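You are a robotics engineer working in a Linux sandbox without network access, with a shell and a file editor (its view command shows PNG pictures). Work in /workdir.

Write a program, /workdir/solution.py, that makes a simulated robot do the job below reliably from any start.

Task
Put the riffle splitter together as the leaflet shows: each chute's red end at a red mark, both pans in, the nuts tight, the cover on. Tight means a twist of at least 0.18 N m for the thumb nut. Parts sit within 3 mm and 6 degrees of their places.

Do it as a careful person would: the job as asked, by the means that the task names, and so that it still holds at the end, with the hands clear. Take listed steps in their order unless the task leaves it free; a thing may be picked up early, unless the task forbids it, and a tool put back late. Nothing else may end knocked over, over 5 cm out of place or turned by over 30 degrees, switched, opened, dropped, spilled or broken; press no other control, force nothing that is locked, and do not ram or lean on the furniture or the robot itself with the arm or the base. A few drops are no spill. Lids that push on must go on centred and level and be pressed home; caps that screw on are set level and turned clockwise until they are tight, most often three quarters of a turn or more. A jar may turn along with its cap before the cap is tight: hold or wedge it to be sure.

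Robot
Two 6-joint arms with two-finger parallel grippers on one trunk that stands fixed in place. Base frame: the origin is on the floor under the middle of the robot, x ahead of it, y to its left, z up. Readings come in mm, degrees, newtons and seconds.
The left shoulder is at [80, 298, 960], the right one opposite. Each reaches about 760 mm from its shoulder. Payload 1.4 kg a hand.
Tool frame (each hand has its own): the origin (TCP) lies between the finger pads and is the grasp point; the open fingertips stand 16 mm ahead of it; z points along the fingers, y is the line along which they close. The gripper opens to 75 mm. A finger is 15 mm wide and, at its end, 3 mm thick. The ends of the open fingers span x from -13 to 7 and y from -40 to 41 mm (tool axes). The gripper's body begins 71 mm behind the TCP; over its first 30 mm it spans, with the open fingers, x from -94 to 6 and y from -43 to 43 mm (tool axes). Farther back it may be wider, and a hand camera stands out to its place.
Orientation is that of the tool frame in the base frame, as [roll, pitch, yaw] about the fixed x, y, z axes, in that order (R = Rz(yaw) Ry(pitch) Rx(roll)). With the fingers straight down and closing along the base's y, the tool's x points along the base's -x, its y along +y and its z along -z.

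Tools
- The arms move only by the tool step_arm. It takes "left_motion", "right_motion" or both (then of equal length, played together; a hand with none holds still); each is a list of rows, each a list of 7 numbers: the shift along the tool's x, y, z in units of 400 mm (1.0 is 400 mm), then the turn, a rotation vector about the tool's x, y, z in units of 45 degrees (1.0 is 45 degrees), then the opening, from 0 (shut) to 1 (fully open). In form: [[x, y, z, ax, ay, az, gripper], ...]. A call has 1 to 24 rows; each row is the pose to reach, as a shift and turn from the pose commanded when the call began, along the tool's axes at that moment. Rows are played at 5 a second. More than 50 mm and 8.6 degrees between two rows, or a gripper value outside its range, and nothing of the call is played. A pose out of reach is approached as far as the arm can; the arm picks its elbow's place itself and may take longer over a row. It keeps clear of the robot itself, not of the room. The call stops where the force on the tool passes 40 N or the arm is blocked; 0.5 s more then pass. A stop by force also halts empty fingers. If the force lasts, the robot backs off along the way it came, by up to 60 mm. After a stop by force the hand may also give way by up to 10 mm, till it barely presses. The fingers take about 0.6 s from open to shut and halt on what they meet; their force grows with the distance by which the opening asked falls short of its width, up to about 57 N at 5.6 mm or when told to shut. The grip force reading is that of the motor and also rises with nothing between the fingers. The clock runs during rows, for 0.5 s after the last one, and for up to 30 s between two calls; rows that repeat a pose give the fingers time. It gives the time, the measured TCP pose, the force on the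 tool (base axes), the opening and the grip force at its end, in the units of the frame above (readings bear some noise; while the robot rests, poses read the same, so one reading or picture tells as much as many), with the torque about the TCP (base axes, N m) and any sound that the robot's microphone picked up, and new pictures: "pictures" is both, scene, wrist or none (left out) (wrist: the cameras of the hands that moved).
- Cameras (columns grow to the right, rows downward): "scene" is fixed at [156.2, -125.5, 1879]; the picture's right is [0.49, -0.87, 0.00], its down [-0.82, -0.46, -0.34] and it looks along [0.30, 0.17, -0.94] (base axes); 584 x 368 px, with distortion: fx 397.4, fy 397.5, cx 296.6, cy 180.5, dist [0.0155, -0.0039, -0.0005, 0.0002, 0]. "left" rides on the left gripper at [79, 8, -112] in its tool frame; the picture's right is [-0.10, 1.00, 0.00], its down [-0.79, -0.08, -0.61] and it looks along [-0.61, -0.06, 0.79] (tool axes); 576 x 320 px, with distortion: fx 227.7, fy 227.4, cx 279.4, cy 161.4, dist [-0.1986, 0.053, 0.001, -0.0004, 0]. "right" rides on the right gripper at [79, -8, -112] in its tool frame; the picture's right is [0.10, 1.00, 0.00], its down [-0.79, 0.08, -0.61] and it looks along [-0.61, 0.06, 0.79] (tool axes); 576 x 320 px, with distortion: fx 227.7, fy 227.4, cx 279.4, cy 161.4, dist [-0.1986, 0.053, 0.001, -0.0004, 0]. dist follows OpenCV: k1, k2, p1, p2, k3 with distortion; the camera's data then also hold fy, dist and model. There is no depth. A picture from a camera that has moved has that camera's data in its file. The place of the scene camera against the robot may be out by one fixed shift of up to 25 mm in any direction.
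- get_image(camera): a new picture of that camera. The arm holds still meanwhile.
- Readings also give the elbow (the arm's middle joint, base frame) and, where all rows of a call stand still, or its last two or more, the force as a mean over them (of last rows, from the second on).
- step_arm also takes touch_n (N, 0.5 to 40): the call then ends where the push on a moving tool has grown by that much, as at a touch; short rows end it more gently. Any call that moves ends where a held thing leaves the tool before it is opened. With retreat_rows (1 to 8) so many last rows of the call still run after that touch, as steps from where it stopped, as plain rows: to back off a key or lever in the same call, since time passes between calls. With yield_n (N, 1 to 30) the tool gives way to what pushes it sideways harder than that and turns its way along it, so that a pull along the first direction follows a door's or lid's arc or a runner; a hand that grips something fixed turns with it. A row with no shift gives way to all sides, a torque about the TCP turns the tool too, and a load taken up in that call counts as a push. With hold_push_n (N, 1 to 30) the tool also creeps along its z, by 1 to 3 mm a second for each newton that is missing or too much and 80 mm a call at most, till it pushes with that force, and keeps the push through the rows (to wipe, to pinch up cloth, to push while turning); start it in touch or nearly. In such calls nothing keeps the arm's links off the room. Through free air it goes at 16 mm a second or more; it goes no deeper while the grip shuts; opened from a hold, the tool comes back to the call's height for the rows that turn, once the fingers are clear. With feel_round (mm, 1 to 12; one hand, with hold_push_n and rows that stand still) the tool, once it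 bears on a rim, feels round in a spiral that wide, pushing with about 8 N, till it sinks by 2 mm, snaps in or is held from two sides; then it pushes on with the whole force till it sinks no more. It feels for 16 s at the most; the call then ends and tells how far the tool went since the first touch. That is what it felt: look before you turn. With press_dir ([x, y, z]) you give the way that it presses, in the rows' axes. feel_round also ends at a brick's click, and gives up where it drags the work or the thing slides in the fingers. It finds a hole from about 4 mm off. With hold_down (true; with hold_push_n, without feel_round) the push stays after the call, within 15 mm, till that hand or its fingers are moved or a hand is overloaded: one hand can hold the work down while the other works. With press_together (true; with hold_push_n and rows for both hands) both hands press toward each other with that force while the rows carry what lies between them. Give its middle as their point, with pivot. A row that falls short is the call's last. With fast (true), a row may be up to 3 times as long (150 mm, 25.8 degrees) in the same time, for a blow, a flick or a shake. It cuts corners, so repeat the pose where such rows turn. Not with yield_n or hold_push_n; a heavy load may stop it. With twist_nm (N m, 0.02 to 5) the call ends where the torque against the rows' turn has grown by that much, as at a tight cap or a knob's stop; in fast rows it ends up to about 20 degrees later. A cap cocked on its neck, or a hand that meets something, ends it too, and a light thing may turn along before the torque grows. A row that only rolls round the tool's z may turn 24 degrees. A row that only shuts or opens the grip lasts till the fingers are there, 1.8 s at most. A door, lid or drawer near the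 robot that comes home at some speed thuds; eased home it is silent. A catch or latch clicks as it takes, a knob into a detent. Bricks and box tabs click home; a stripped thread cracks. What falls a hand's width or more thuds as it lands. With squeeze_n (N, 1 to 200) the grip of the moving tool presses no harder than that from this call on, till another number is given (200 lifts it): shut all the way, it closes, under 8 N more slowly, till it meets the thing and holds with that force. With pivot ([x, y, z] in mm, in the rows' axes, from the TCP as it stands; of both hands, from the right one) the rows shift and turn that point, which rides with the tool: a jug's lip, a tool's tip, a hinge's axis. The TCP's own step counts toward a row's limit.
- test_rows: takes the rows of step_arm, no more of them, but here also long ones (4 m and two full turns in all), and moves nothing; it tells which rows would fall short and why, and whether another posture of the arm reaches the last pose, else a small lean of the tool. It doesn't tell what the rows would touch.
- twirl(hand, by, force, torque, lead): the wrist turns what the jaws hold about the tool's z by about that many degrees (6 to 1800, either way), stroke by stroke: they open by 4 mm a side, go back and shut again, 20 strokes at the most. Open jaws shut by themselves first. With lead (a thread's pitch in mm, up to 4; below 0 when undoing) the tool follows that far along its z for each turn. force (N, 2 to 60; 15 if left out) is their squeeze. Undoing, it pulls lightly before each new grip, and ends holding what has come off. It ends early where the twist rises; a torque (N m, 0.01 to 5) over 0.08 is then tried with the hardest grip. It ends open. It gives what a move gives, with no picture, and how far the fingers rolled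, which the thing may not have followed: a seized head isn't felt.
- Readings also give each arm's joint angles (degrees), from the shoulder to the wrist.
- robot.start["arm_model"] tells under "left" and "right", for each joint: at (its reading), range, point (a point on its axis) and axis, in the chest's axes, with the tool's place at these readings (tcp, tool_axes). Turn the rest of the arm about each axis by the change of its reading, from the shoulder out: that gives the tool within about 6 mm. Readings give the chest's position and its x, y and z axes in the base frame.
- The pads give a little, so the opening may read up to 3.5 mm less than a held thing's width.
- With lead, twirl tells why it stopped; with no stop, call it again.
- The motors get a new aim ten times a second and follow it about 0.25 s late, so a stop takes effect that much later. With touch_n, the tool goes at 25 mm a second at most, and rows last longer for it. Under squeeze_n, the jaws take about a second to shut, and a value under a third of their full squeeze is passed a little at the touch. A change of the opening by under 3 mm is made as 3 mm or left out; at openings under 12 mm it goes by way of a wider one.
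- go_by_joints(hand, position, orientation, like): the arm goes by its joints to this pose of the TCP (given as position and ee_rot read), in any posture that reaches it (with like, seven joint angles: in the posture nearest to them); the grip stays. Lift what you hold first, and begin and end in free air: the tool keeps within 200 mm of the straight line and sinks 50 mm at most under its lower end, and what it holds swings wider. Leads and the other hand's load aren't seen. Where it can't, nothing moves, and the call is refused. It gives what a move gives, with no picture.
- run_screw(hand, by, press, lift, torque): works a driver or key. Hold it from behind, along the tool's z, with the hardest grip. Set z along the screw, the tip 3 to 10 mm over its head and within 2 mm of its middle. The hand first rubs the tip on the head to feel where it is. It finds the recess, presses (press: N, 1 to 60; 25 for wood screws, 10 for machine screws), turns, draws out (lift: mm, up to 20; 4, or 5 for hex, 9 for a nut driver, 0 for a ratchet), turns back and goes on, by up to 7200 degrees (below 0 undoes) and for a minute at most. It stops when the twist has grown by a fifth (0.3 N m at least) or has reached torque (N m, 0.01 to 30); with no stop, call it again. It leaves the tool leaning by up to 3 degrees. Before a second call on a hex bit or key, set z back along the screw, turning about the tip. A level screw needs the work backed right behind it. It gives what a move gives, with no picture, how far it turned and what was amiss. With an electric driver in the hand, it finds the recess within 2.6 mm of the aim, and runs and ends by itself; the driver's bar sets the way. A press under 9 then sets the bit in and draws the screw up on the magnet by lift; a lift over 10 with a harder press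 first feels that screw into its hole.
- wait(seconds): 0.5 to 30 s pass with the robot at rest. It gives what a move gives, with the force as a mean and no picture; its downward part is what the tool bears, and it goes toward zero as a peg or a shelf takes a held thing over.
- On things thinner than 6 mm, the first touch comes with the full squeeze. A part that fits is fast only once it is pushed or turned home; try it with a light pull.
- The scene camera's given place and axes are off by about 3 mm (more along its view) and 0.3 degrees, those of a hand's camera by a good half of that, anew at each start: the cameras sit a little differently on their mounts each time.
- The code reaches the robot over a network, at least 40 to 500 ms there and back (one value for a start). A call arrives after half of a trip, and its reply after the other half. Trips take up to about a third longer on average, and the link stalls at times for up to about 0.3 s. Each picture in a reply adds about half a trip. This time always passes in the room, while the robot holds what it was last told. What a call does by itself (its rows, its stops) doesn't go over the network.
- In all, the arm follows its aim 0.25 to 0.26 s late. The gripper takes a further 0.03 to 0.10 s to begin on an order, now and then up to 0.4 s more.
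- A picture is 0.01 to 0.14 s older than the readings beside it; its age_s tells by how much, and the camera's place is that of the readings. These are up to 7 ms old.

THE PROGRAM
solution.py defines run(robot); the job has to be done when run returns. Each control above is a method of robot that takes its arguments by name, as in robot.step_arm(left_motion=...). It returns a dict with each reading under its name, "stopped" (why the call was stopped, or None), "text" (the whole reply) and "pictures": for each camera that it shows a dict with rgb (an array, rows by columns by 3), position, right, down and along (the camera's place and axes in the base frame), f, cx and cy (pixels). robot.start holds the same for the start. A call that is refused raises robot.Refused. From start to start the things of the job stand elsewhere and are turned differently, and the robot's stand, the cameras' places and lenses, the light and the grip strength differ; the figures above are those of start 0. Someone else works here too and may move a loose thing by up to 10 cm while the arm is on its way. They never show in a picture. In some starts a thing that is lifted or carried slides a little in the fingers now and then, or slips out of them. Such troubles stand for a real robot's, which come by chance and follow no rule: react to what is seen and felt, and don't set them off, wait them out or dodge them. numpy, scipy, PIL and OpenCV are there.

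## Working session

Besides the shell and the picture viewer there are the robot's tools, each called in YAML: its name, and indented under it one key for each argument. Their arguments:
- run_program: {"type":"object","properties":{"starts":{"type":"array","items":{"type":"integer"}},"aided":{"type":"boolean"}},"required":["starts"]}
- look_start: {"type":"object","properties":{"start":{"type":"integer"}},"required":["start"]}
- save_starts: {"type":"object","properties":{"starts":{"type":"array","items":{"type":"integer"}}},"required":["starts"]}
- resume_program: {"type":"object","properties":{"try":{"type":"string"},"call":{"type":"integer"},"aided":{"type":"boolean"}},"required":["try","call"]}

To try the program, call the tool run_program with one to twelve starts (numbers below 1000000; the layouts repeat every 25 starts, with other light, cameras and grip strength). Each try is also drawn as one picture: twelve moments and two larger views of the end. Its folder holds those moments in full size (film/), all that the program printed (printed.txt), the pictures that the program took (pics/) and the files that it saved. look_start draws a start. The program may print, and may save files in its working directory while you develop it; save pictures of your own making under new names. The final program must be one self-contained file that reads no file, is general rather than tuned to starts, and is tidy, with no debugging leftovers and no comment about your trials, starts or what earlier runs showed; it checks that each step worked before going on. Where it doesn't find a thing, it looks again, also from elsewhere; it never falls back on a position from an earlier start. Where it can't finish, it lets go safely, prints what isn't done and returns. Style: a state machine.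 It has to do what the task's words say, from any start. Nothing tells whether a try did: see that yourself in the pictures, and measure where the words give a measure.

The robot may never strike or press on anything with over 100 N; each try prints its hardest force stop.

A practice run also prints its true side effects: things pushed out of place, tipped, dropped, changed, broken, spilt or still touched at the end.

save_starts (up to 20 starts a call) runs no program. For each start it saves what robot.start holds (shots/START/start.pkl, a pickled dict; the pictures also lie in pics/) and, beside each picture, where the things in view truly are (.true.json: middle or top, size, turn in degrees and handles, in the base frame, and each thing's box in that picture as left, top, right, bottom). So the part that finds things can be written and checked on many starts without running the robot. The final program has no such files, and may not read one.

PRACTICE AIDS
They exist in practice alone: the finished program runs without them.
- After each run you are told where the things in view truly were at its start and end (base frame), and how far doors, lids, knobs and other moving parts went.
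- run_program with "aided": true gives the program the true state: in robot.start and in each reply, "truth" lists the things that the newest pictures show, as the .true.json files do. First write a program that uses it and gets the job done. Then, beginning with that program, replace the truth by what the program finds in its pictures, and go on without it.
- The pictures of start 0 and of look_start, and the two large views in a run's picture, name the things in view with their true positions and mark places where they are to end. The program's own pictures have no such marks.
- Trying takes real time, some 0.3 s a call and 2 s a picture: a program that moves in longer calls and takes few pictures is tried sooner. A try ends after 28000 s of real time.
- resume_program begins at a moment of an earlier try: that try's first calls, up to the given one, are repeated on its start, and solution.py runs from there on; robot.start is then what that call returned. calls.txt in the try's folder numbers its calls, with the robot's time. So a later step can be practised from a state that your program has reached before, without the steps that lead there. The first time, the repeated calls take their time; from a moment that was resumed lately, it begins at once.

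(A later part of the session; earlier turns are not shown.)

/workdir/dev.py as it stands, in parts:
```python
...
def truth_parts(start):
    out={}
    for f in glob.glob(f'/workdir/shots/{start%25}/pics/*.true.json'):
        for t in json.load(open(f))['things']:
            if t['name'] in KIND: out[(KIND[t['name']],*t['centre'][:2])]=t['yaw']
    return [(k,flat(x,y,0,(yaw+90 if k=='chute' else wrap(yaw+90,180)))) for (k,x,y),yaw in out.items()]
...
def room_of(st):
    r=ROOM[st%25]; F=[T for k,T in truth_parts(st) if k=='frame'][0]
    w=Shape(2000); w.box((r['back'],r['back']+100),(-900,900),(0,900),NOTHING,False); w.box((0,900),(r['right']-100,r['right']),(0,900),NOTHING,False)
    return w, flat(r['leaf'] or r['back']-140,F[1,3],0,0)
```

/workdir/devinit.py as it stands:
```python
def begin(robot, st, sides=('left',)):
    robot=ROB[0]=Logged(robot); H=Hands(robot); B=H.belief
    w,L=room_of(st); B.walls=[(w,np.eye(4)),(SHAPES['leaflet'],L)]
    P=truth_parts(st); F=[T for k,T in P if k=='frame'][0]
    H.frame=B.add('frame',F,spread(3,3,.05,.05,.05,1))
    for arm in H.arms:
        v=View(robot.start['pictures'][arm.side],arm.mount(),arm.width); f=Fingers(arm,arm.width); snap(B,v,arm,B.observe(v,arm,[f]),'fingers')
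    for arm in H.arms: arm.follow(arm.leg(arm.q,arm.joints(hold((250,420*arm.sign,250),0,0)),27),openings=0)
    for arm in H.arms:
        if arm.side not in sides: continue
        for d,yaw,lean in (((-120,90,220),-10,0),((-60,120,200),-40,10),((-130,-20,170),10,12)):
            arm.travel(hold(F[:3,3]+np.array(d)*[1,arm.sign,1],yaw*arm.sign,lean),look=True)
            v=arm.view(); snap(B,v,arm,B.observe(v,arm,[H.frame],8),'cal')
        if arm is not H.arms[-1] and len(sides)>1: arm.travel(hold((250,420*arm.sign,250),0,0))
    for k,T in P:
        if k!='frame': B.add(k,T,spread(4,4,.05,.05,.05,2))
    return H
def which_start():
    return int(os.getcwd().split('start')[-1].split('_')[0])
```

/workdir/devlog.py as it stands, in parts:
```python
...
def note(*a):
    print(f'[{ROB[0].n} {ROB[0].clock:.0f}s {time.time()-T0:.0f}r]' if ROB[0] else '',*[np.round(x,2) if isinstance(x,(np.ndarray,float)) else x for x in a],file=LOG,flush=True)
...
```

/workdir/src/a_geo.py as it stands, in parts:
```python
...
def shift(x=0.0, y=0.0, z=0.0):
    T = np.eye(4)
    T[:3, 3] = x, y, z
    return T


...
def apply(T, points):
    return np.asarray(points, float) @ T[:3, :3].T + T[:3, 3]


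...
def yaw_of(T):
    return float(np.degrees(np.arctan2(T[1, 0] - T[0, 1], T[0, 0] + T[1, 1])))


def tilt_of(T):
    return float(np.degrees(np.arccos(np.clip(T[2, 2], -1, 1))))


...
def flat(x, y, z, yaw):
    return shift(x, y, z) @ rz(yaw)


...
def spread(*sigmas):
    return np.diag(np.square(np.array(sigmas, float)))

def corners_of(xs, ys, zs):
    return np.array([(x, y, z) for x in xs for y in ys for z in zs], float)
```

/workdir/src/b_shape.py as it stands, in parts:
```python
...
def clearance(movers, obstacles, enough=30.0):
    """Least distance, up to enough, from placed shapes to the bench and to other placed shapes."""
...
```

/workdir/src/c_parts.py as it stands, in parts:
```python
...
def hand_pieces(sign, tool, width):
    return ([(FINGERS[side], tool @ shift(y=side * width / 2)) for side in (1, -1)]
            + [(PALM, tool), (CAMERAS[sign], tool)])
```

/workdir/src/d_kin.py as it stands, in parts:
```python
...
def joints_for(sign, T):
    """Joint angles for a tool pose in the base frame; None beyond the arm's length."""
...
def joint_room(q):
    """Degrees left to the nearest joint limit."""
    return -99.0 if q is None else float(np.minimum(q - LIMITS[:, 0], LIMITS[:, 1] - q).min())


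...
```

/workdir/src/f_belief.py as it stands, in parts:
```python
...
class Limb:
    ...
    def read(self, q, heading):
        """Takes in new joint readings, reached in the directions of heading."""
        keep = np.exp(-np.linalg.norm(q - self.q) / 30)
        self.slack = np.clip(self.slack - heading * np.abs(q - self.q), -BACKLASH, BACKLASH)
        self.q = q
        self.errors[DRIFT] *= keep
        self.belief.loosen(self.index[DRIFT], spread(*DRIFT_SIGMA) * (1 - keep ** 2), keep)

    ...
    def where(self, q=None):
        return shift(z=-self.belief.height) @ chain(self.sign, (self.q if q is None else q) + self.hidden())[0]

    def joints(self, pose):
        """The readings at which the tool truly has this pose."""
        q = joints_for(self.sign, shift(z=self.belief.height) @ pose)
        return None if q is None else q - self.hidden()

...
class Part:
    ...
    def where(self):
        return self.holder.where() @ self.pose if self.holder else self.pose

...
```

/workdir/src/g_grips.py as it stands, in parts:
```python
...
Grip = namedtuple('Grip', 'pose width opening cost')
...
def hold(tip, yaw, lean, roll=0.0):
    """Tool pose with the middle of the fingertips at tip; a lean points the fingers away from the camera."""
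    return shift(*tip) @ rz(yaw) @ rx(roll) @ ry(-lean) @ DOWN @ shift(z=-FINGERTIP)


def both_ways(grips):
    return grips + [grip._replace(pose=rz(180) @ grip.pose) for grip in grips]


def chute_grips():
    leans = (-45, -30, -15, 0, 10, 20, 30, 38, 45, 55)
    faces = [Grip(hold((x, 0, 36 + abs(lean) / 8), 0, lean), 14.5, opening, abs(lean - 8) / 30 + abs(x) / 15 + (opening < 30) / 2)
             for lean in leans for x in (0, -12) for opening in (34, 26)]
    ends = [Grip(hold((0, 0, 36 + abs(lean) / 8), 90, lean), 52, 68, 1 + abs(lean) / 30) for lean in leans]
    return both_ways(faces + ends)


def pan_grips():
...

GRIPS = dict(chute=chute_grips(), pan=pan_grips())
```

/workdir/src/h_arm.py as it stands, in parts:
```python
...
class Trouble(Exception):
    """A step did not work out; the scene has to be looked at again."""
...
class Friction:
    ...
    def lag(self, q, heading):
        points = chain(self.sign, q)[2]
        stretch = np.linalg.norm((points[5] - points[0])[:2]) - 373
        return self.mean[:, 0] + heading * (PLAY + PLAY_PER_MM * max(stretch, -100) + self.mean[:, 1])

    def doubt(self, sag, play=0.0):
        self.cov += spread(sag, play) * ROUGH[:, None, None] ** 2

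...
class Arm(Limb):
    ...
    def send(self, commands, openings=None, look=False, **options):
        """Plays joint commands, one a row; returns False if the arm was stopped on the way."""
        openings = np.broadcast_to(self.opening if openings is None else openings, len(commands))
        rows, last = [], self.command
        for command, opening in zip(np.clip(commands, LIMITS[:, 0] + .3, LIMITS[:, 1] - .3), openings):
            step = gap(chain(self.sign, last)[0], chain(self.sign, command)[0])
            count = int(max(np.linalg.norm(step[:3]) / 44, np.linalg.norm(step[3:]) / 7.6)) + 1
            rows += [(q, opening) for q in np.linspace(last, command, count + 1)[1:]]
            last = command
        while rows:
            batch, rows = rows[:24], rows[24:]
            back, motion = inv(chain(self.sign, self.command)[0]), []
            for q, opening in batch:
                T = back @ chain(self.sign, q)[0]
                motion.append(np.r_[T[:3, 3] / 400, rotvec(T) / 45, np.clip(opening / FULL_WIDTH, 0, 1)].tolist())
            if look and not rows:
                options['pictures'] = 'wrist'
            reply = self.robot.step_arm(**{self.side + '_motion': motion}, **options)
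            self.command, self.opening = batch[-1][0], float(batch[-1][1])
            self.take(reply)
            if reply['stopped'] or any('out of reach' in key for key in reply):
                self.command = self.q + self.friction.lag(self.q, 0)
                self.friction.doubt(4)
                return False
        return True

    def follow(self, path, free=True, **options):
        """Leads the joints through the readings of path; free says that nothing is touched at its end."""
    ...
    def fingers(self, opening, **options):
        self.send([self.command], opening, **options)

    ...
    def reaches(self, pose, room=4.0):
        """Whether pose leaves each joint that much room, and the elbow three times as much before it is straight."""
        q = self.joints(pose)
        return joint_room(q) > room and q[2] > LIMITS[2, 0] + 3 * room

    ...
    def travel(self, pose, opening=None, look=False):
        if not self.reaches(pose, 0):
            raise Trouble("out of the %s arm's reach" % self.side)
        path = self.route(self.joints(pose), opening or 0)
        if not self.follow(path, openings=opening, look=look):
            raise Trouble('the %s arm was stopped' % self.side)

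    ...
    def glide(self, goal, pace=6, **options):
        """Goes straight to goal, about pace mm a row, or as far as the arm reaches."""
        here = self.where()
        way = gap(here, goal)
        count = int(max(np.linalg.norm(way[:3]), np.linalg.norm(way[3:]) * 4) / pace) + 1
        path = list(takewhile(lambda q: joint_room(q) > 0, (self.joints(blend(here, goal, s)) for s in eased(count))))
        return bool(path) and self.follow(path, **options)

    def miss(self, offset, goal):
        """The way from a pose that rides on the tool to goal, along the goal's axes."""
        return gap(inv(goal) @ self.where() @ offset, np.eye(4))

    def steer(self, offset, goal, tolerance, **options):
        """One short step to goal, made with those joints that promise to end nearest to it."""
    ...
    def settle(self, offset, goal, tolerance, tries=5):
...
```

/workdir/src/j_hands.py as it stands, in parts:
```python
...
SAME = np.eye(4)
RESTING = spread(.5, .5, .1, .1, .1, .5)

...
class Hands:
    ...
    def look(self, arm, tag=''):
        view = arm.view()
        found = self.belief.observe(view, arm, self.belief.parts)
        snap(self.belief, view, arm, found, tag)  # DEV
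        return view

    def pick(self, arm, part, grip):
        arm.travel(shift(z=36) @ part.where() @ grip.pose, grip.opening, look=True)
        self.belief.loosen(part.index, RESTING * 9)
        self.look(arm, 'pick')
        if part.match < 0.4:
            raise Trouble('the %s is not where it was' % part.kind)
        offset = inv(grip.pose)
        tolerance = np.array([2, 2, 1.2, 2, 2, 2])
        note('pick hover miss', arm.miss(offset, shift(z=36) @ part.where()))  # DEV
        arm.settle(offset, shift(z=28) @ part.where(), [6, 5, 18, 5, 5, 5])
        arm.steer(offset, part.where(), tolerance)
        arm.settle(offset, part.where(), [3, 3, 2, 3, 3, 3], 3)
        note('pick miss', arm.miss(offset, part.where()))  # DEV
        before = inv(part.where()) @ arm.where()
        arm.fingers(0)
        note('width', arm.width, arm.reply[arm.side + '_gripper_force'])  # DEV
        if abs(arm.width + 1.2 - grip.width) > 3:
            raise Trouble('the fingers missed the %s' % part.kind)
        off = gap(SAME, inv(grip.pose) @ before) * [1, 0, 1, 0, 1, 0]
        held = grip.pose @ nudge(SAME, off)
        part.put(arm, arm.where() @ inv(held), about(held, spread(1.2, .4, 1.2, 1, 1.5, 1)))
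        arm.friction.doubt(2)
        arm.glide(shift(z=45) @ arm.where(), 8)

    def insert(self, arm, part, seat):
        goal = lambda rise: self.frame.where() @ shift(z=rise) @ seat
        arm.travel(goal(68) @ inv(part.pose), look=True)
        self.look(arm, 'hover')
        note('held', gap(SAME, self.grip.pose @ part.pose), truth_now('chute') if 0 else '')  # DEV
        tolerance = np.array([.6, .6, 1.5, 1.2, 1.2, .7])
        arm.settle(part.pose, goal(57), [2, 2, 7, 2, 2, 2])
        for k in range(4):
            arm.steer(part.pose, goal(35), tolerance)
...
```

View /workdir/tmp/a.png

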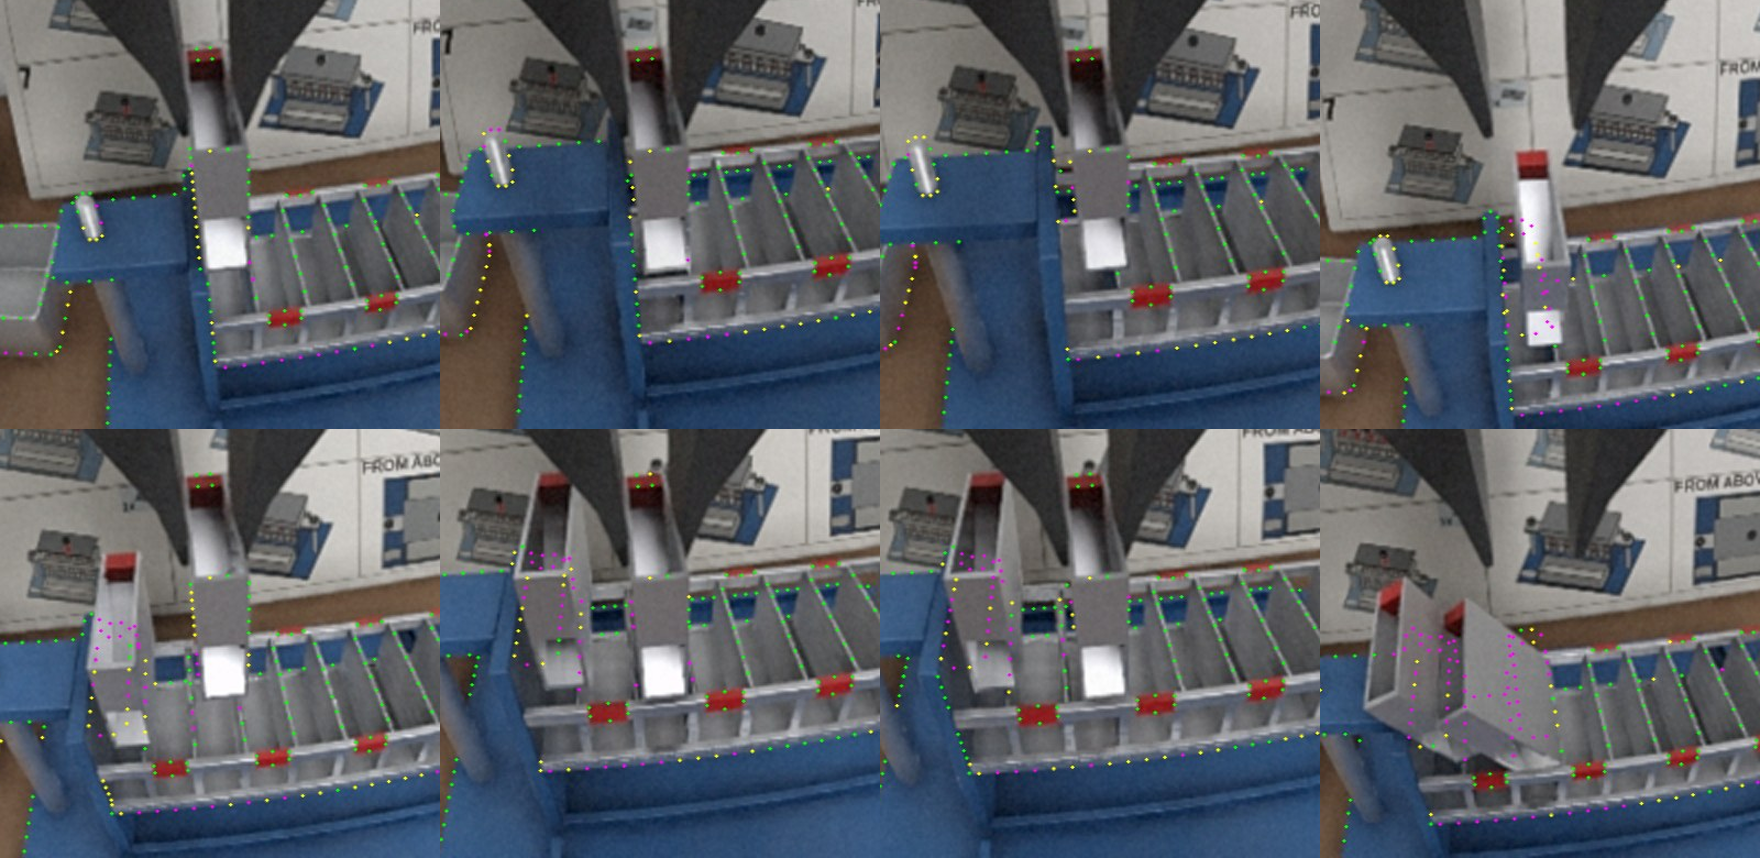

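```bash
cd /workdir; python3 - <<'E'
s=open('src/g_grips.py').read()
s=s.replace("GRIPS = dict(chute=chute_grips(), pan=pan_grips())","""def hopper_grips():
    return both_ways([Grip(hold((x, y, 24), 0, lean), 2, 22, abs(lean - 10) / 40 + abs(x) / 30)
                      for lean in (0, 10, 18, 26, 34) for x in (0, -12) for y in (93.1, -93.1)])


def round_hold(low, yaw, lean):
    \"\"\"Tool pose on an upright knob, with the fingertips down to the height low.\"\"\"
    return rz(yaw) @ hold((lean / 10, 0, low + lean / 8), 0, lean)


def round_grips(low, width, step):
    return [Grip(round_hold(low, yaw, lean), width, width + 18, abs(lean - 10) / 40)
            for lean in (0, 10, 20, 28, 35, 41, 46, 50) for yaw in range(0, 360, step)]


GRIPS = dict(chute=chute_grips(), pan=pan_grips(), hopper=hopper_grips(), nut=round_grips(4, 26, 15),
             cover=round_grips(18, 25, 15))""")
open('src/g_grips.py','w').write(s)
E
cat > f4.py <<'E'
exec(open('dev.py').read())
def reach(sign,T,room=5):
    q=joints_for(sign,shift(z=740)@T); return joint_room(q)>room and q[2]>27+3*room
def ok(sign,T,obst,w,up=35):
    if not(reach(sign,T) and reach(sign,shift(z=up)@T,3)): return -50
    return clearance(hand_pieces(sign,T,w),obst,10)
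HOP=flat(0,0,113.3,0)
loc={}
for sign in (1,-1):
  for lean in (0,10,20,30,40):
    c=[clearance(hand_pieces(sign,flat(0,sign*128.3,116.8,0)@round_hold(7,yaw,lean),34),[(SHAPES['frame'],np.eye(4)),(SHAPES['hopper'],HOP)],8) for yaw in range(-150,151,10)]
    loc[sign,lean]=np.array(c); print(sign,lean,''.join('.' if v<0 else str(int(v)) for v in c))
for st in range(25):
    P=truth_parts(st); F=[T for k,T in P if k=='frame'][0]; w,L=room_of(st)
    fixed=[(SHAPES['frame'],F),(SHAPES['leaflet'],L),(w,np.eye(4))]
    get=lambda kind:[T for k,T in P if k==kind][0]
    oth=lambda *ks:[(SHAPES[k],U) for k,U in P if k in ks]
    line=f'{st:2d} hop '
    line+=str([round(tilt_of(g.pose@DOWN)) for g in GRIPS['hopper'] if g.pose[1,3]<0 and g.pose[0,0]<0 and ok(-1,get('hopper')@g.pose,fixed+oth('cover','nut'),22)>5 and ok(-1,F@HOP@g.pose,fixed,12,45)>5][:4])
    line+=' nut '+str(sum(ok(-1,get('nut')@g.pose,fixed+oth('cover'),g.opening)>3 for g in GRIPS['nut']))+'/'+str(sum(ok(-1,get('nut')@g.pose,fixed,g.opening)>3 for g in GRIPS['nut']))+str(get('nut')[:2,3])
    line+=' cover '+str(sorted({round(tilt_of(g.pose@DOWN)) for g in GRIPS['cover'] if ok(-1,get('cover')@g.pose,fixed,g.opening)>5 and max(ok(-1,F@flat(0,0,151.3,y)@g.pose,fixed,35) for y in (0,180))>5})[:1])
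    for sign in (1,-1):
        line+=f' turn{sign} '
        for lean in (0,10,20,30,40):
            f=''.join('x' if loc[sign,lean][i]>2.5 and ok(sign,F@flat(0,sign*128.3,116.8,0)@round_hold(7,yaw,lean),fixed[1:],34,14)>8 else '.' for i,yaw in enumerate(range(-150,151,10)))
            line+=f'{max(0,10*(max(map(len,f.split(".")))-1)):4d}'
    print(line)
E
python3 f4.py
```

```text
1 0 ..............15445677777777665
1 10 0..0136310..0245333466666666643
1 20 3334566654333464211124557554211
1 30 55656666656555531....0136310...
1 40 5657667667565562........2......
-1 0 56677777777654451..............
-1 10 3466666666643335420..0136310..0
-1 20 1124557554211124643334566654333
-1 30 ...0136310....13555565666665655
-1 40 ......2........2655657667667565
 0 hop [18, 26, 26, 34] nut 8/14[ 672. -215.] cover [35] turn1   40 110 120 100  90 turn-1   20   0 120 110 100
 1 hop [10, 18, 18, 26] nut 61/64[ 573. -268.] cover [20] turn1   50  90 150 130 110 turn-1   30 120 100  90  70
 2 hop [10, 10, 18, 18] nut 16/22[ 657. -338.] cover [20] turn1   30  90 140 120 110 turn-1   60 130 110  90  80
 3 hop [10, 10, 18, 18] nut 18/22[ 624. -267.] cover [20] turn1    0   0  80  90  80 turn-1   90 110 130 120 100
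 4 hop [26, 26, 34, 34] nut 4/4[ 673. -209.] cover [35] turn1    0   0   0  70  70 turn-1    0   0  80  80  80
 5 hop [18, 26, 26, 34] nut 29/35[ 641. -255.] cover [35] turn1   20  90 110 100  90 turn-1   10   0 110 100  90
 6 hop [10, 10, 18, 18] nut 1/3[ 682. -316.] cover [20] turn1    0   0 110 110 100 turn-1   70 120 120 100  90
 7 hop [10, 10, 18, 18] nut 0/0[ 692. -324.] cover [20] turn1    0   0 100 100  90 turn-1   80 120 120 100  90
 8 hop [] nut 25/31[ 595. -200.] cover [28] turn1   20 100 120 110  90 turn-1   40 110 120 110  90
 9 hop [10, 10, 18, 18] nut 1/3[ 675. -355.] cover [20] turn1    0   0 120 120 110 turn-1   60 130 110  90  80
10 hop [10, 10, 18, 18] nut 0/0[ 724. -325.] cover [20] turn1   30  80 130 120 110 turn-1  110 120 120 100  80
11 hop [10, 10, 18, 18] nut 9/19[ 676. -335.] cover [20] turn1   20  80 140 120 110 turn-1   50 130 110  90  80
12 hop [10, 18, 18, 26] nut 36/36[ 554. -235.] cover [20] turn1   50  90 140 120 110 turn-1   40 120 110  90  80
13 hop [18, 26, 26, 34] nut 36/43[ 623. -295.] cover [35] turn1    0   0 100 100  90 turn-1    0   0 100  90  80
14 hop [18, 18, 26, 26] nut 0/0[ 707. -237.] cover [28] turn1   40 110 110 100  90 turn-1   50 100 130 110 100
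15 hop [10, 10, 18, 18] nut 14/21[ 651. -322.] cover [20] turn1   30  90 130 120 110 turn-1  110 120 120 100  90
16 hop [18, 26, 26, 34] nut 26/32[ 655. -285.] cover [35] turn1   30 120 110 100  80 turn-1   10   0 110 110 100
17 hop [10, 10, 18, 18] nut 9/11[ 701. -323.] cover [20] turn1   20  90 110 100  90 turn-1   90 110 140 120 100
18 hop [10, 10, 18, 18] nut 0/0[ 639. -273.] cover [20] turn1   60 100 130 120 100 turn-1  100 110 130 110 100
19 hop [10, 18, 18, 26] nut 2/7[ 689. -222.] cover [28] turn1   90 110 130 120 100 turn-1   60 100 130 110 100
20 hop [34] nut 8/14[ 683. -328.] cover [20] turn1   30 100 130 110 100 turn-1  100 110 130 110  90
21 hop [26, 26, 34, 34] nut 17/23[ 674. -282.] cover [35] turn1   40 110 120 110  90 turn-1    0   0  70  80  80
22 hop [26, 26, 34, 34] nut 0/0[ 749. -234.] cover [35] turn1   30 110 120 100  90 turn-1    0   0  90  90  80
23 hop [10, 10, 18, 18] nut 14/23[ 666. -375.] cover [20] turn1   10   0 120 110 100 turn-1   60 120 110 100  80
24 hop [18, 18, 26, 26] nut 5/12[ 703. -368.] cover [35] turn1    0   0  50  70  70 turn-1   40 100 130 120 100
```

```bash
cd /workdir; python3 - <<'E'
s=open('src/h_arm.py').read()
s=s.replace("""                self.command = self.q + self.friction.lag(self.q, 0)
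                self.friction.doubt(4)
""","""                self.command = self.q.copy()
                self.friction.doubt(3)
""")
open('src/h_arm.py','w').write(s)
s=open('src/j_hands.py').read()
a=s.index("    def insert(self")
s=s[:a].replace("spread(1.2, .4, 1.2, 1, 1.5, 1)","spread(1.2, .15, 1.2, *SLOP[part.kind])").replace("arm.friction.doubt(2)","arm.friction.doubt(WEIGHT[part.kind])").replace("arm.glide(shift(z=45) @ arm.where(), 8)","arm.glide(shift(z=36) @ arm.where(), 8, look=True)\n        self.look(arm, 'lifted')\n        note('held', gap(SAME, grip.pose @ part.pose), part.match)  # DEV")
s=s.replace("RESTING = ","SLOP = dict(chute=(.3, 1.5, .3), pan=(2, 1.5, 1), hopper=(3, 1.5, 1), nut=(.5, 3, .5), cover=(1, 2, 1))\nWEIGHT = dict(chute=1, pan=3, hopper=4, nut=0.5, cover=3)\nRESTING = ")
s+='''    def release(self, arm, part, opening, seat, doubt):
        arm.fingers(opening)
        part.put(self.frame, self.frame.where() @ seat, doubt)
        arm.friction.doubt(WEIGHT[part.kind])
        arm.glide(shift(z=35) @ arm.where(), 8, look=True)
        self.look(arm, 'placed')
        note('PLACED', gap(seat, part.pose), part.match)  # DEV

    def insert(self, arm, part, seat):
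        edge = inv(seat) @ shift(-26, seat[1, 3], 62)
        goal = lambda x, y, z, pitch: self.frame.where() @ shift(x - 26, seat[1, 3] + y, z) @ ry(-pitch)
        tolerance = np.array([1.3, .4, 1.8, 1, 2, .7])
        arm.travel(goal(3, 0, 128, 10) @ inv(part.pose @ edge), look=True)
        self.look(arm, 'hover')
        note('held', gap(SAME, self.grip.pose @ part.pose), part.match)  # DEV
        arm.settle(part.pose @ edge, goal(3, 0, 119, 10), [6, 3, 16, 3, 4, 3])
        for y in (0, 0, .7, -.7, 1.3, -1.3):
            arm.steer(part.pose @ edge, goal(3, y, 98, 10), tolerance)
            note('  P1', arm.miss(part.pose @ edge, goal(3, y, 98, 10)))  # DEV
            arm.settle(part.pose @ edge, goal(3, y, 97, 10), [2.2, .6, 3.5, 1.5, 3, 1], 3)
            note('  P1', arm.miss(part.pose @ edge, goal(3, y, 97, 10)))  # DEV
            arm.steer(part.pose @ edge, goal(3, y, 82, 10), tolerance, free=False)
            m = arm.miss(part.pose @ edge, goal(3, y, 82, 10))
            note('  P2', m)  # DEV
            if m[2] > -7.5:
                arm.steer(part.pose @ edge, goal(-3, y, 82, 8), tolerance, free=False)
                note('  P3', arm.miss(part.pose @ edge, goal(-3, y, 82, 8)))  # DEV
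                arm.steer(part.pose @ edge, goal(-2, y, 76, 0), tolerance, free=False)
                note('  P4', arm.miss(part.pose @ edge, goal(-2, y, 76, 0)))  # DEV
                if arm.miss(part.pose @ inv(seat) @ shift(26, seat[1, 3], 62), goal(52, 0, 76, 0))[2] > -11:
                    break
            arm.glide(goal(3, 0, 102, 10) @ inv(part.pose @ edge), look=True)
            self.look(arm, 'again')
        self.release(arm, part, self.grip.width + 9, seat, spread(1, 1, 3, 2, 2, 1))

    def hopper_on(self, arm, other, part, seat):
        hole = lambda k: part.pose @ inv(seat) @ shift(0, 128.3 * k, 113.3)
        goal = lambda z, roll, x=0, y=0: self.frame.where() @ shift(x, y - 128.3, z) @ rx(roll)
        tolerance = np.array([.45, .45, 1.5, .6, 1.5, .6])
        arm.travel(goal(150, 3.5) @ inv(hole(-1)), look=True)
        self.look(arm, 'hover')
        note('held', gap(SAME, self.grip.pose @ part.pose), part.match)  # DEV
        other.travel(self.frame.where() @ hold((0, 200, 185), -35, 12), look=True)
        self.look(other, 'other')
        note('held', gap(SAME, self.grip.pose @ part.pose), part.match)  # DEV
        for x, y in ((0, 0), (0, 0), (1, 0), (-1, 0), (0, 1), (0, -1)):
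            arm.steer(hole(-1), goal(138, 3.5, x, y), tolerance, look=True)
            self.look(arm, 'near')
            arm.settle(hole(-1), goal(135, 3.5, x, y), [.7, .7, 2.5, 1, 2, 1.5])
            note('  P1', arm.miss(hole(-1), goal(135, 3.5, x, y)))  # DEV
            arm.steer(hole(-1), goal(122, 3.5, x, y), tolerance, free=False, look=True)
            self.look(arm, 'in')
            m = arm.miss(hole(-1), goal(122, 3.5))
            note('  P2', m)  # DEV
            if m[2] > -6:
                break
        far = lambda z, x=0: self.frame.where() @ shift(x, 128.3, z) @ rx((z - 122) / 4.48)
        tolerance = np.array([.4, 1.5, 1.5, .6, 1.5, .25])
        for x in (0, 0, 1, -1, 2, -2):
            arm.steer(hole(1), far(136, x), tolerance, free=False)
            for _ in range(4):
                self.look(other, 'other')
                m = arm.miss(hole(1), far(135, x))
                note('  Q1', m, 'held', gap(SAME, self.grip.pose @ part.pose))  # DEV
                if abs(m[0]) < .7 and abs(m[2]) < 3:
                    break
                arm.steer(hole(1), far(135, x), tolerance, free=False)
            arm.steer(hole(1), far(119, x), tolerance, free=False)
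            self.look(other, 'other in')
            m = arm.miss(hole(1), far(119))
            note('  Q2', m)  # DEV
            if m[2] > -8:
                break
        arm.steer(part.pose, self.frame.where() @ shift(z=-2) @ seat, [1, 1, 1, .5, 1, .5], free=False)
        note('  Q3', arm.miss(part.pose, self.frame.where() @ seat))  # DEV
        self.release(arm, part, 18, seat, spread(1, 1, 3, 1, 2, .5))
        self.look(other, 'other placed')
        note('PLACED', gap(seat, part.pose), part.match)  # DEV

    def nut_on(self, arm, part, yaws, options):
        k = arm.sign
        yaw = yaws[0] - yaw_of(self.grip.pose @ DOWN)
        goal = lambda z, turned=0: self.frame.where() @ flat(0, 128.3 * k, z, yaw - turned)
        tolerance = np.array([.45, .45, 1.5, 1.5, 1.5, 4])
        arm.travel(goal(160) @ inv(part.pose), look=True)
        self.look(arm, 'hover')
        note('held', gap(SAME, self.grip.pose @ part.pose), part.match)  # DEV
        arm.steer(part.pose, goal(139), tolerance, look=True)
        self.look(arm, 'near')
        arm.settle(part.pose, goal(135), [.7, .7, 2.5, 2, 2, 6])
        note('  P1', arm.miss(part.pose, goal(135)))  # DEV
        arm.steer(part.pose, goal(122), tolerance, free=False, look=True)
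        self.look(arm, 'in')
        note('  P2', arm.miss(part.pose, goal(122)))  # DEV
        sweep = yaws[0] - yaws[1]
        for stroke in range(16):
            z = (inv(self.frame.where()) @ part.where())[2, 3]
            path = [arm.joints(goal(z - 2.5, t) @ inv(part.pose)) for t in np.linspace(0, sweep, int(sweep / 7) + 1)[1:]]
            arm.follow(path, free=False, look=stroke % 3 == 0, **options)
            m = arm.miss(part.pose, goal(z, sweep))
            note('  stroke', stroke, 'z', z, m, 'M', arm.reply[arm.side + '_moment'], 'F', arm.reply[arm.side + '_contact_force'], arm.width)  # DEV
            if stroke % 3 == 0:
                self.look(arm, 'stroke')
            if abs(m[5]) > 8:
                break
            z = max((inv(self.frame.where()) @ part.where())[2, 3], 116.8)
            arm.fingers(38)
            now = yaw - yaw_of(inv(self.frame.where()) @ part.where())
            arm.follow([arm.joints(goal(z, t) @ inv(part.pose)) for t in np.linspace(sweep, 0, int(sweep / 7) + 1)[1:]], look=stroke % 3 == 0)
            if stroke % 3 == 0:
                pose = part.pose
                part.put(self.frame, goal(z), spread(.3, .3, 2, .3, .3, .1))
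                self.look(arm, 'open')
                note('  nut z', part.pose[2, 3], part.match)  # DEV
                z = part.pose[2, 3]
                part.put(arm, arm.where() @ pose, spread(.3, .3, .3, .3, .3, .1))
            arm.settle(part.pose, goal(z), [2, 2, 1.5, 3, 3, 6], 2)
            arm.fingers(0)
        self.release(arm, part, 38, flat(0, 128.3 * k, z, 0), spread(1, 1, 3, 1, 1, .1))

    def cover_on(self, arm, part, seat):
        goal = lambda rise: self.frame.where() @ shift(z=rise) @ seat
        tolerance = np.array([.5, .5, 1.5, .5, .8, .4])
        arm.travel(goal(35) @ inv(part.pose), look=True)
        self.look(arm, 'hover')
        note('held', gap(SAME, self.grip.pose @ part.pose), part.match)  # DEV
        arm.steer(part.pose, goal(17), tolerance, look=True)
        self.look(arm, 'near')
        arm.settle(part.pose, goal(12), [.8, .8, 2.5, 1, 1.5, .5])
        note('  P1', arm.miss(part.pose, goal(12)))  # DEV
        arm.steer(part.pose, goal(-5), tolerance, free=False, look=True)
        self.look(arm, 'in')
        note('  P2', arm.miss(part.pose, goal(0)))  # DEV
        self.release(arm, part, 40, seat, spread(2, 2, 3, 1, 2, 1))

    def pan_in(self, arm, part, seat, along):
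        k = np.sign(seat[0, 3])
        goal = lambda x, z, roll=0: self.frame.where() @ shift(k * x, along, z) @ shift(*seat[:3, 3]) @ rx(roll) @ shift(*-seat[:3, 3]) @ seat
        tolerance = np.array([.7, .7, 1.5, .7, 1.5, .6])
        arm.travel(goal(11, 38) @ inv(part.pose), look=True)
        self.look(arm, 'hover')
        note('held', gap(SAME, self.grip.pose @ part.pose), part.match)  # DEV
        arm.steer(part.pose, goal(4, 17), tolerance, look=True)
        self.look(arm, 'near')
        arm.settle(part.pose, goal(1, 12), [1.3, 1.3, 2.5, 1.2, 2, 1])
        note('  P1', arm.miss(part.pose, goal(1, 12)))  # DEV
        rest = goal(0, 6.4, 4.2) if along else goal(0, 0)
        arm.steer(part.pose, shift(z=-2) @ rest, tolerance, free=False)
        note('  P2', arm.miss(part.pose, rest))  # DEV
        self.release(arm, part, 18, inv(self.frame.where()) @ rest, spread(2, 2, 1, 1, 1, 1.5))

    def pan_home(self, arm, part, seat):
        best, obstacles = [], arm.obstacles(part)
        for yaw, lean, roll in product(range(-20, 31, 10), (0, 6, 12, 18, 24), (-40, -50, -60)):
            tool = hold((0, 0, 0), yaw, lean, roll)
            tips = apply(tool, corners_of((-8, 6.5), (-3, 3), (16,)))
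            tip = shift(*-tips[tips[:, 1] < tips[:, 1].min() + 1].mean(0)) @ tool
            poses = [self.frame.where() @ shift(62, 86 + y, 32) @ tip for y in (-2, 30, 75)]
            if all(arm.reaches(pose, 5) for pose in poses):
                best.append((min(clearance(hand_pieces(1, pose, 0), obstacles, 12) for pose in poses) - abs(yaw) / 20, yaw, lean, roll, tip))
        note('push', max(best, key=lambda b: b[0])[:4])  # DEV
        tip = inv(max(best, key=lambda b: b[0])[4])
        goal = lambda x, y, z=32: self.frame.where() @ shift(x, y + 86.3, z)
        tolerance = np.array([.6, .8, 1.5, 3, 3, 3])
        arm.travel(goal(62, part.pose[1, 3] + 25, 40) @ inv(tip), 0, look=True)
        self.look(arm, 'before push')
        arm.settle(tip, goal(62, part.pose[1, 3] + 5), [1.2, 3, 3, 4, 4, 4])
        for y in (35, 12, 0, 0):
            arm.glide(goal(62, y) @ inv(tip), 3, free=False, look=True)
            at = (inv(self.frame.where()) @ arm.where() @ tip)[:3, 3]
            y = at[1] - 86.3
            roll = np.degrees(8.1 / (174.3 - y)) if y > 3 else 0
            part.put(self.frame, self.frame.where() @ shift(part.pose[0, 3], y, 7.4 + roll * 1.5) @ rx(roll) @ rz(yaw_of(part.pose)), spread(2, 2, 1, .7, .7, 1.5))
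            self.look(arm, 'pushed')
            note('  pushed', at, gap(seat, part.pose), part.match)  # DEV
        arm.glide(goal(62, 40, 55) @ inv(tip), look=True)
        self.look(arm, 'after push')
        note('PLACED', gap(seat, part.pose), part.match)  # DEV


'''
open('src/j_hands.py','w').write(s)
s=open('devinit.py').read()
s=s.replace("(((-120,90,220),-10,0),((-60,120,200),-40,10),((-130,-20,170),10,12))","(((-130,90,215),-10,4),((-90,120,190),-40,14),((-130,-10,170),0,16))")
open('devinit.py','w').write(s)
E
cat > solution.py <<'E'
exec(open('/workdir/dev.py').read()); exec(open('/workdir/devlog.py').read()); exec(open('/workdir/devinit.py').read())
def choose(H,arm,parts,G,test):
    for g in sorted(G,key=lambda g:g.cost):
        for p in parts:
            U=p.where()@g.pose
            if arm.reaches(U,5) and arm.reaches(shift(z=36)@U,3):
                t=test(g)
                if t is not None and clearance(hand_pieces(arm.sign,U,g.opening),arm.obstacles(p),8)>5:
                    H.grip=g; note('===',p.kind,p.where()[:2,3],'lean',tilt_of(g.pose@DOWN),'tip',g.pose[:3,3]); return p,g,t
    raise Trouble('no option')
def fits(H,arm,p,g,seats,ups,w=12,need=5):
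    for S in seats:
        T=H.frame.where()@S@g.pose
        if all(arm.reaches(shift(z=h)@T,5) for h in ups) and (need is None or clearance(hand_pieces(arm.sign,T,w),arm.obstacles(p),8)>need): return S
def chutes(H):
    arm=H.left; B=H.belief
    for seat in [flat(0,18.03*(4.5-i),62,180*(i%2)) for i in (0,2,4,1,3,6,5)]:
        p,g,_=choose(H,arm,[p for p in B.parts if p.kind=='chute' and p.holder is None],[g for g in GRIPS['chute'] if g.width<20],lambda g:fits(H,arm,None,g,[seat],(14,50),need=None))
        H.pick(arm,p,g); H.insert(arm,p,seat)
def pans(H):
    arm=H.left; B=H.belief; near,far=sorted([p for p in B.parts if p.kind=='pan'],key=lambda p:p.pose[0,3])
    G=[g for g in GRIPS['pan'] if abs(g.pose[1,3])>80]
    p,g,S=choose(H,arm,[near],G,lambda g:fits(H,arm,near,g,[flat(62,68,15,y) for y in (0,180)],(0,30)))
    S=flat(62,0,7.4,yaw_of(S)); H.pick(arm,p,g); H.pan_in(arm,p,S,68); H.pan_home(arm,p,S)
    p,g,S=choose(H,arm,[far],G,lambda g:fits(H,arm,far,g,[flat(-62,0,7.4,y) for y in (0,180)],(0,38)))
    H.pick(arm,p,g); H.pan_in(arm,p,S,0)
def top(H,options):
    arm=H.right; B=H.belief; get=lambda k:[p for p in B.parts if p.kind==k]
    h=get('hopper')[0]
    p,g,S=choose(H,arm,[h],[g for g in GRIPS['hopper'] if g.pose[1,3]<0 and g.pose[0,0]<0],lambda g:fits(H,arm,h,g,[flat(0,0,113.3,0)],(0,45)))
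    H.pick(arm,p,g); H.hopper_on(arm,H.left,p,S); H.left.travel(hold((250,420,250),0,0))
    n=get('nut')[0]
    p,g,S=choose(H,arm,[n],[g for g in GRIPS['nut'] if tilt_of(g.pose@DOWN)>19],lambda g:1)
    ok=''.join('x' if fits(H,arm,n,g,[flat(0,-128.3,116.8,y-yaw_of(g.pose@DOWN))],(0,20,45),38,2) is not None else '.' for y in range(-90,121,10))
    run=max(ok.split('.'),key=len); a=ok.index(run); yaws=(-90+10*(a+len(run)-1),-90+10*a); note(ok,yaws)
    H.pick(arm,p,g); H.nut_on(arm,p,yaws,options)
    c=get('cover')[0]
    p,g,S=choose(H,arm,[c],GRIPS['cover'],lambda g:fits(H,arm,c,g,[flat(0,0,151.3,y) for y in (0,180)],(0,35),40))
    H.pick(arm,p,g); H.cover_on(arm,p,S)
def run(robot):
    st=which_start(); T={1:{},3:dict(twist_nm=.3),12:dict(twist_nm=.3)}
    H=begin(robot,st,('left','right') if st in T else ('left',))
    try: top(H,T[st]) if st in T else pans(H) if st in (2,13) else chutes(H)
    except Trouble as e: note('TROUBLE',e)
    note('robot real',ROB[0].t)
E
cat > lg.sh <<'E'
#!/bin/bash
# lg.sh RUN [grep pattern]
for d in /workdir/runs/$1*; do echo "## $(basename $d)"; grep -v " pic " $d/log.txt | grep -E "${2:-.}" | sed -E 's/^\[([0-9]+) [0-9]+s [0-9]+r\]/\1/; s/ +/ /g; s/\[ /[/g' | cut -c1-${3:-150}; done
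E
chmod +x lg.sh
```

```text
(no output)
```

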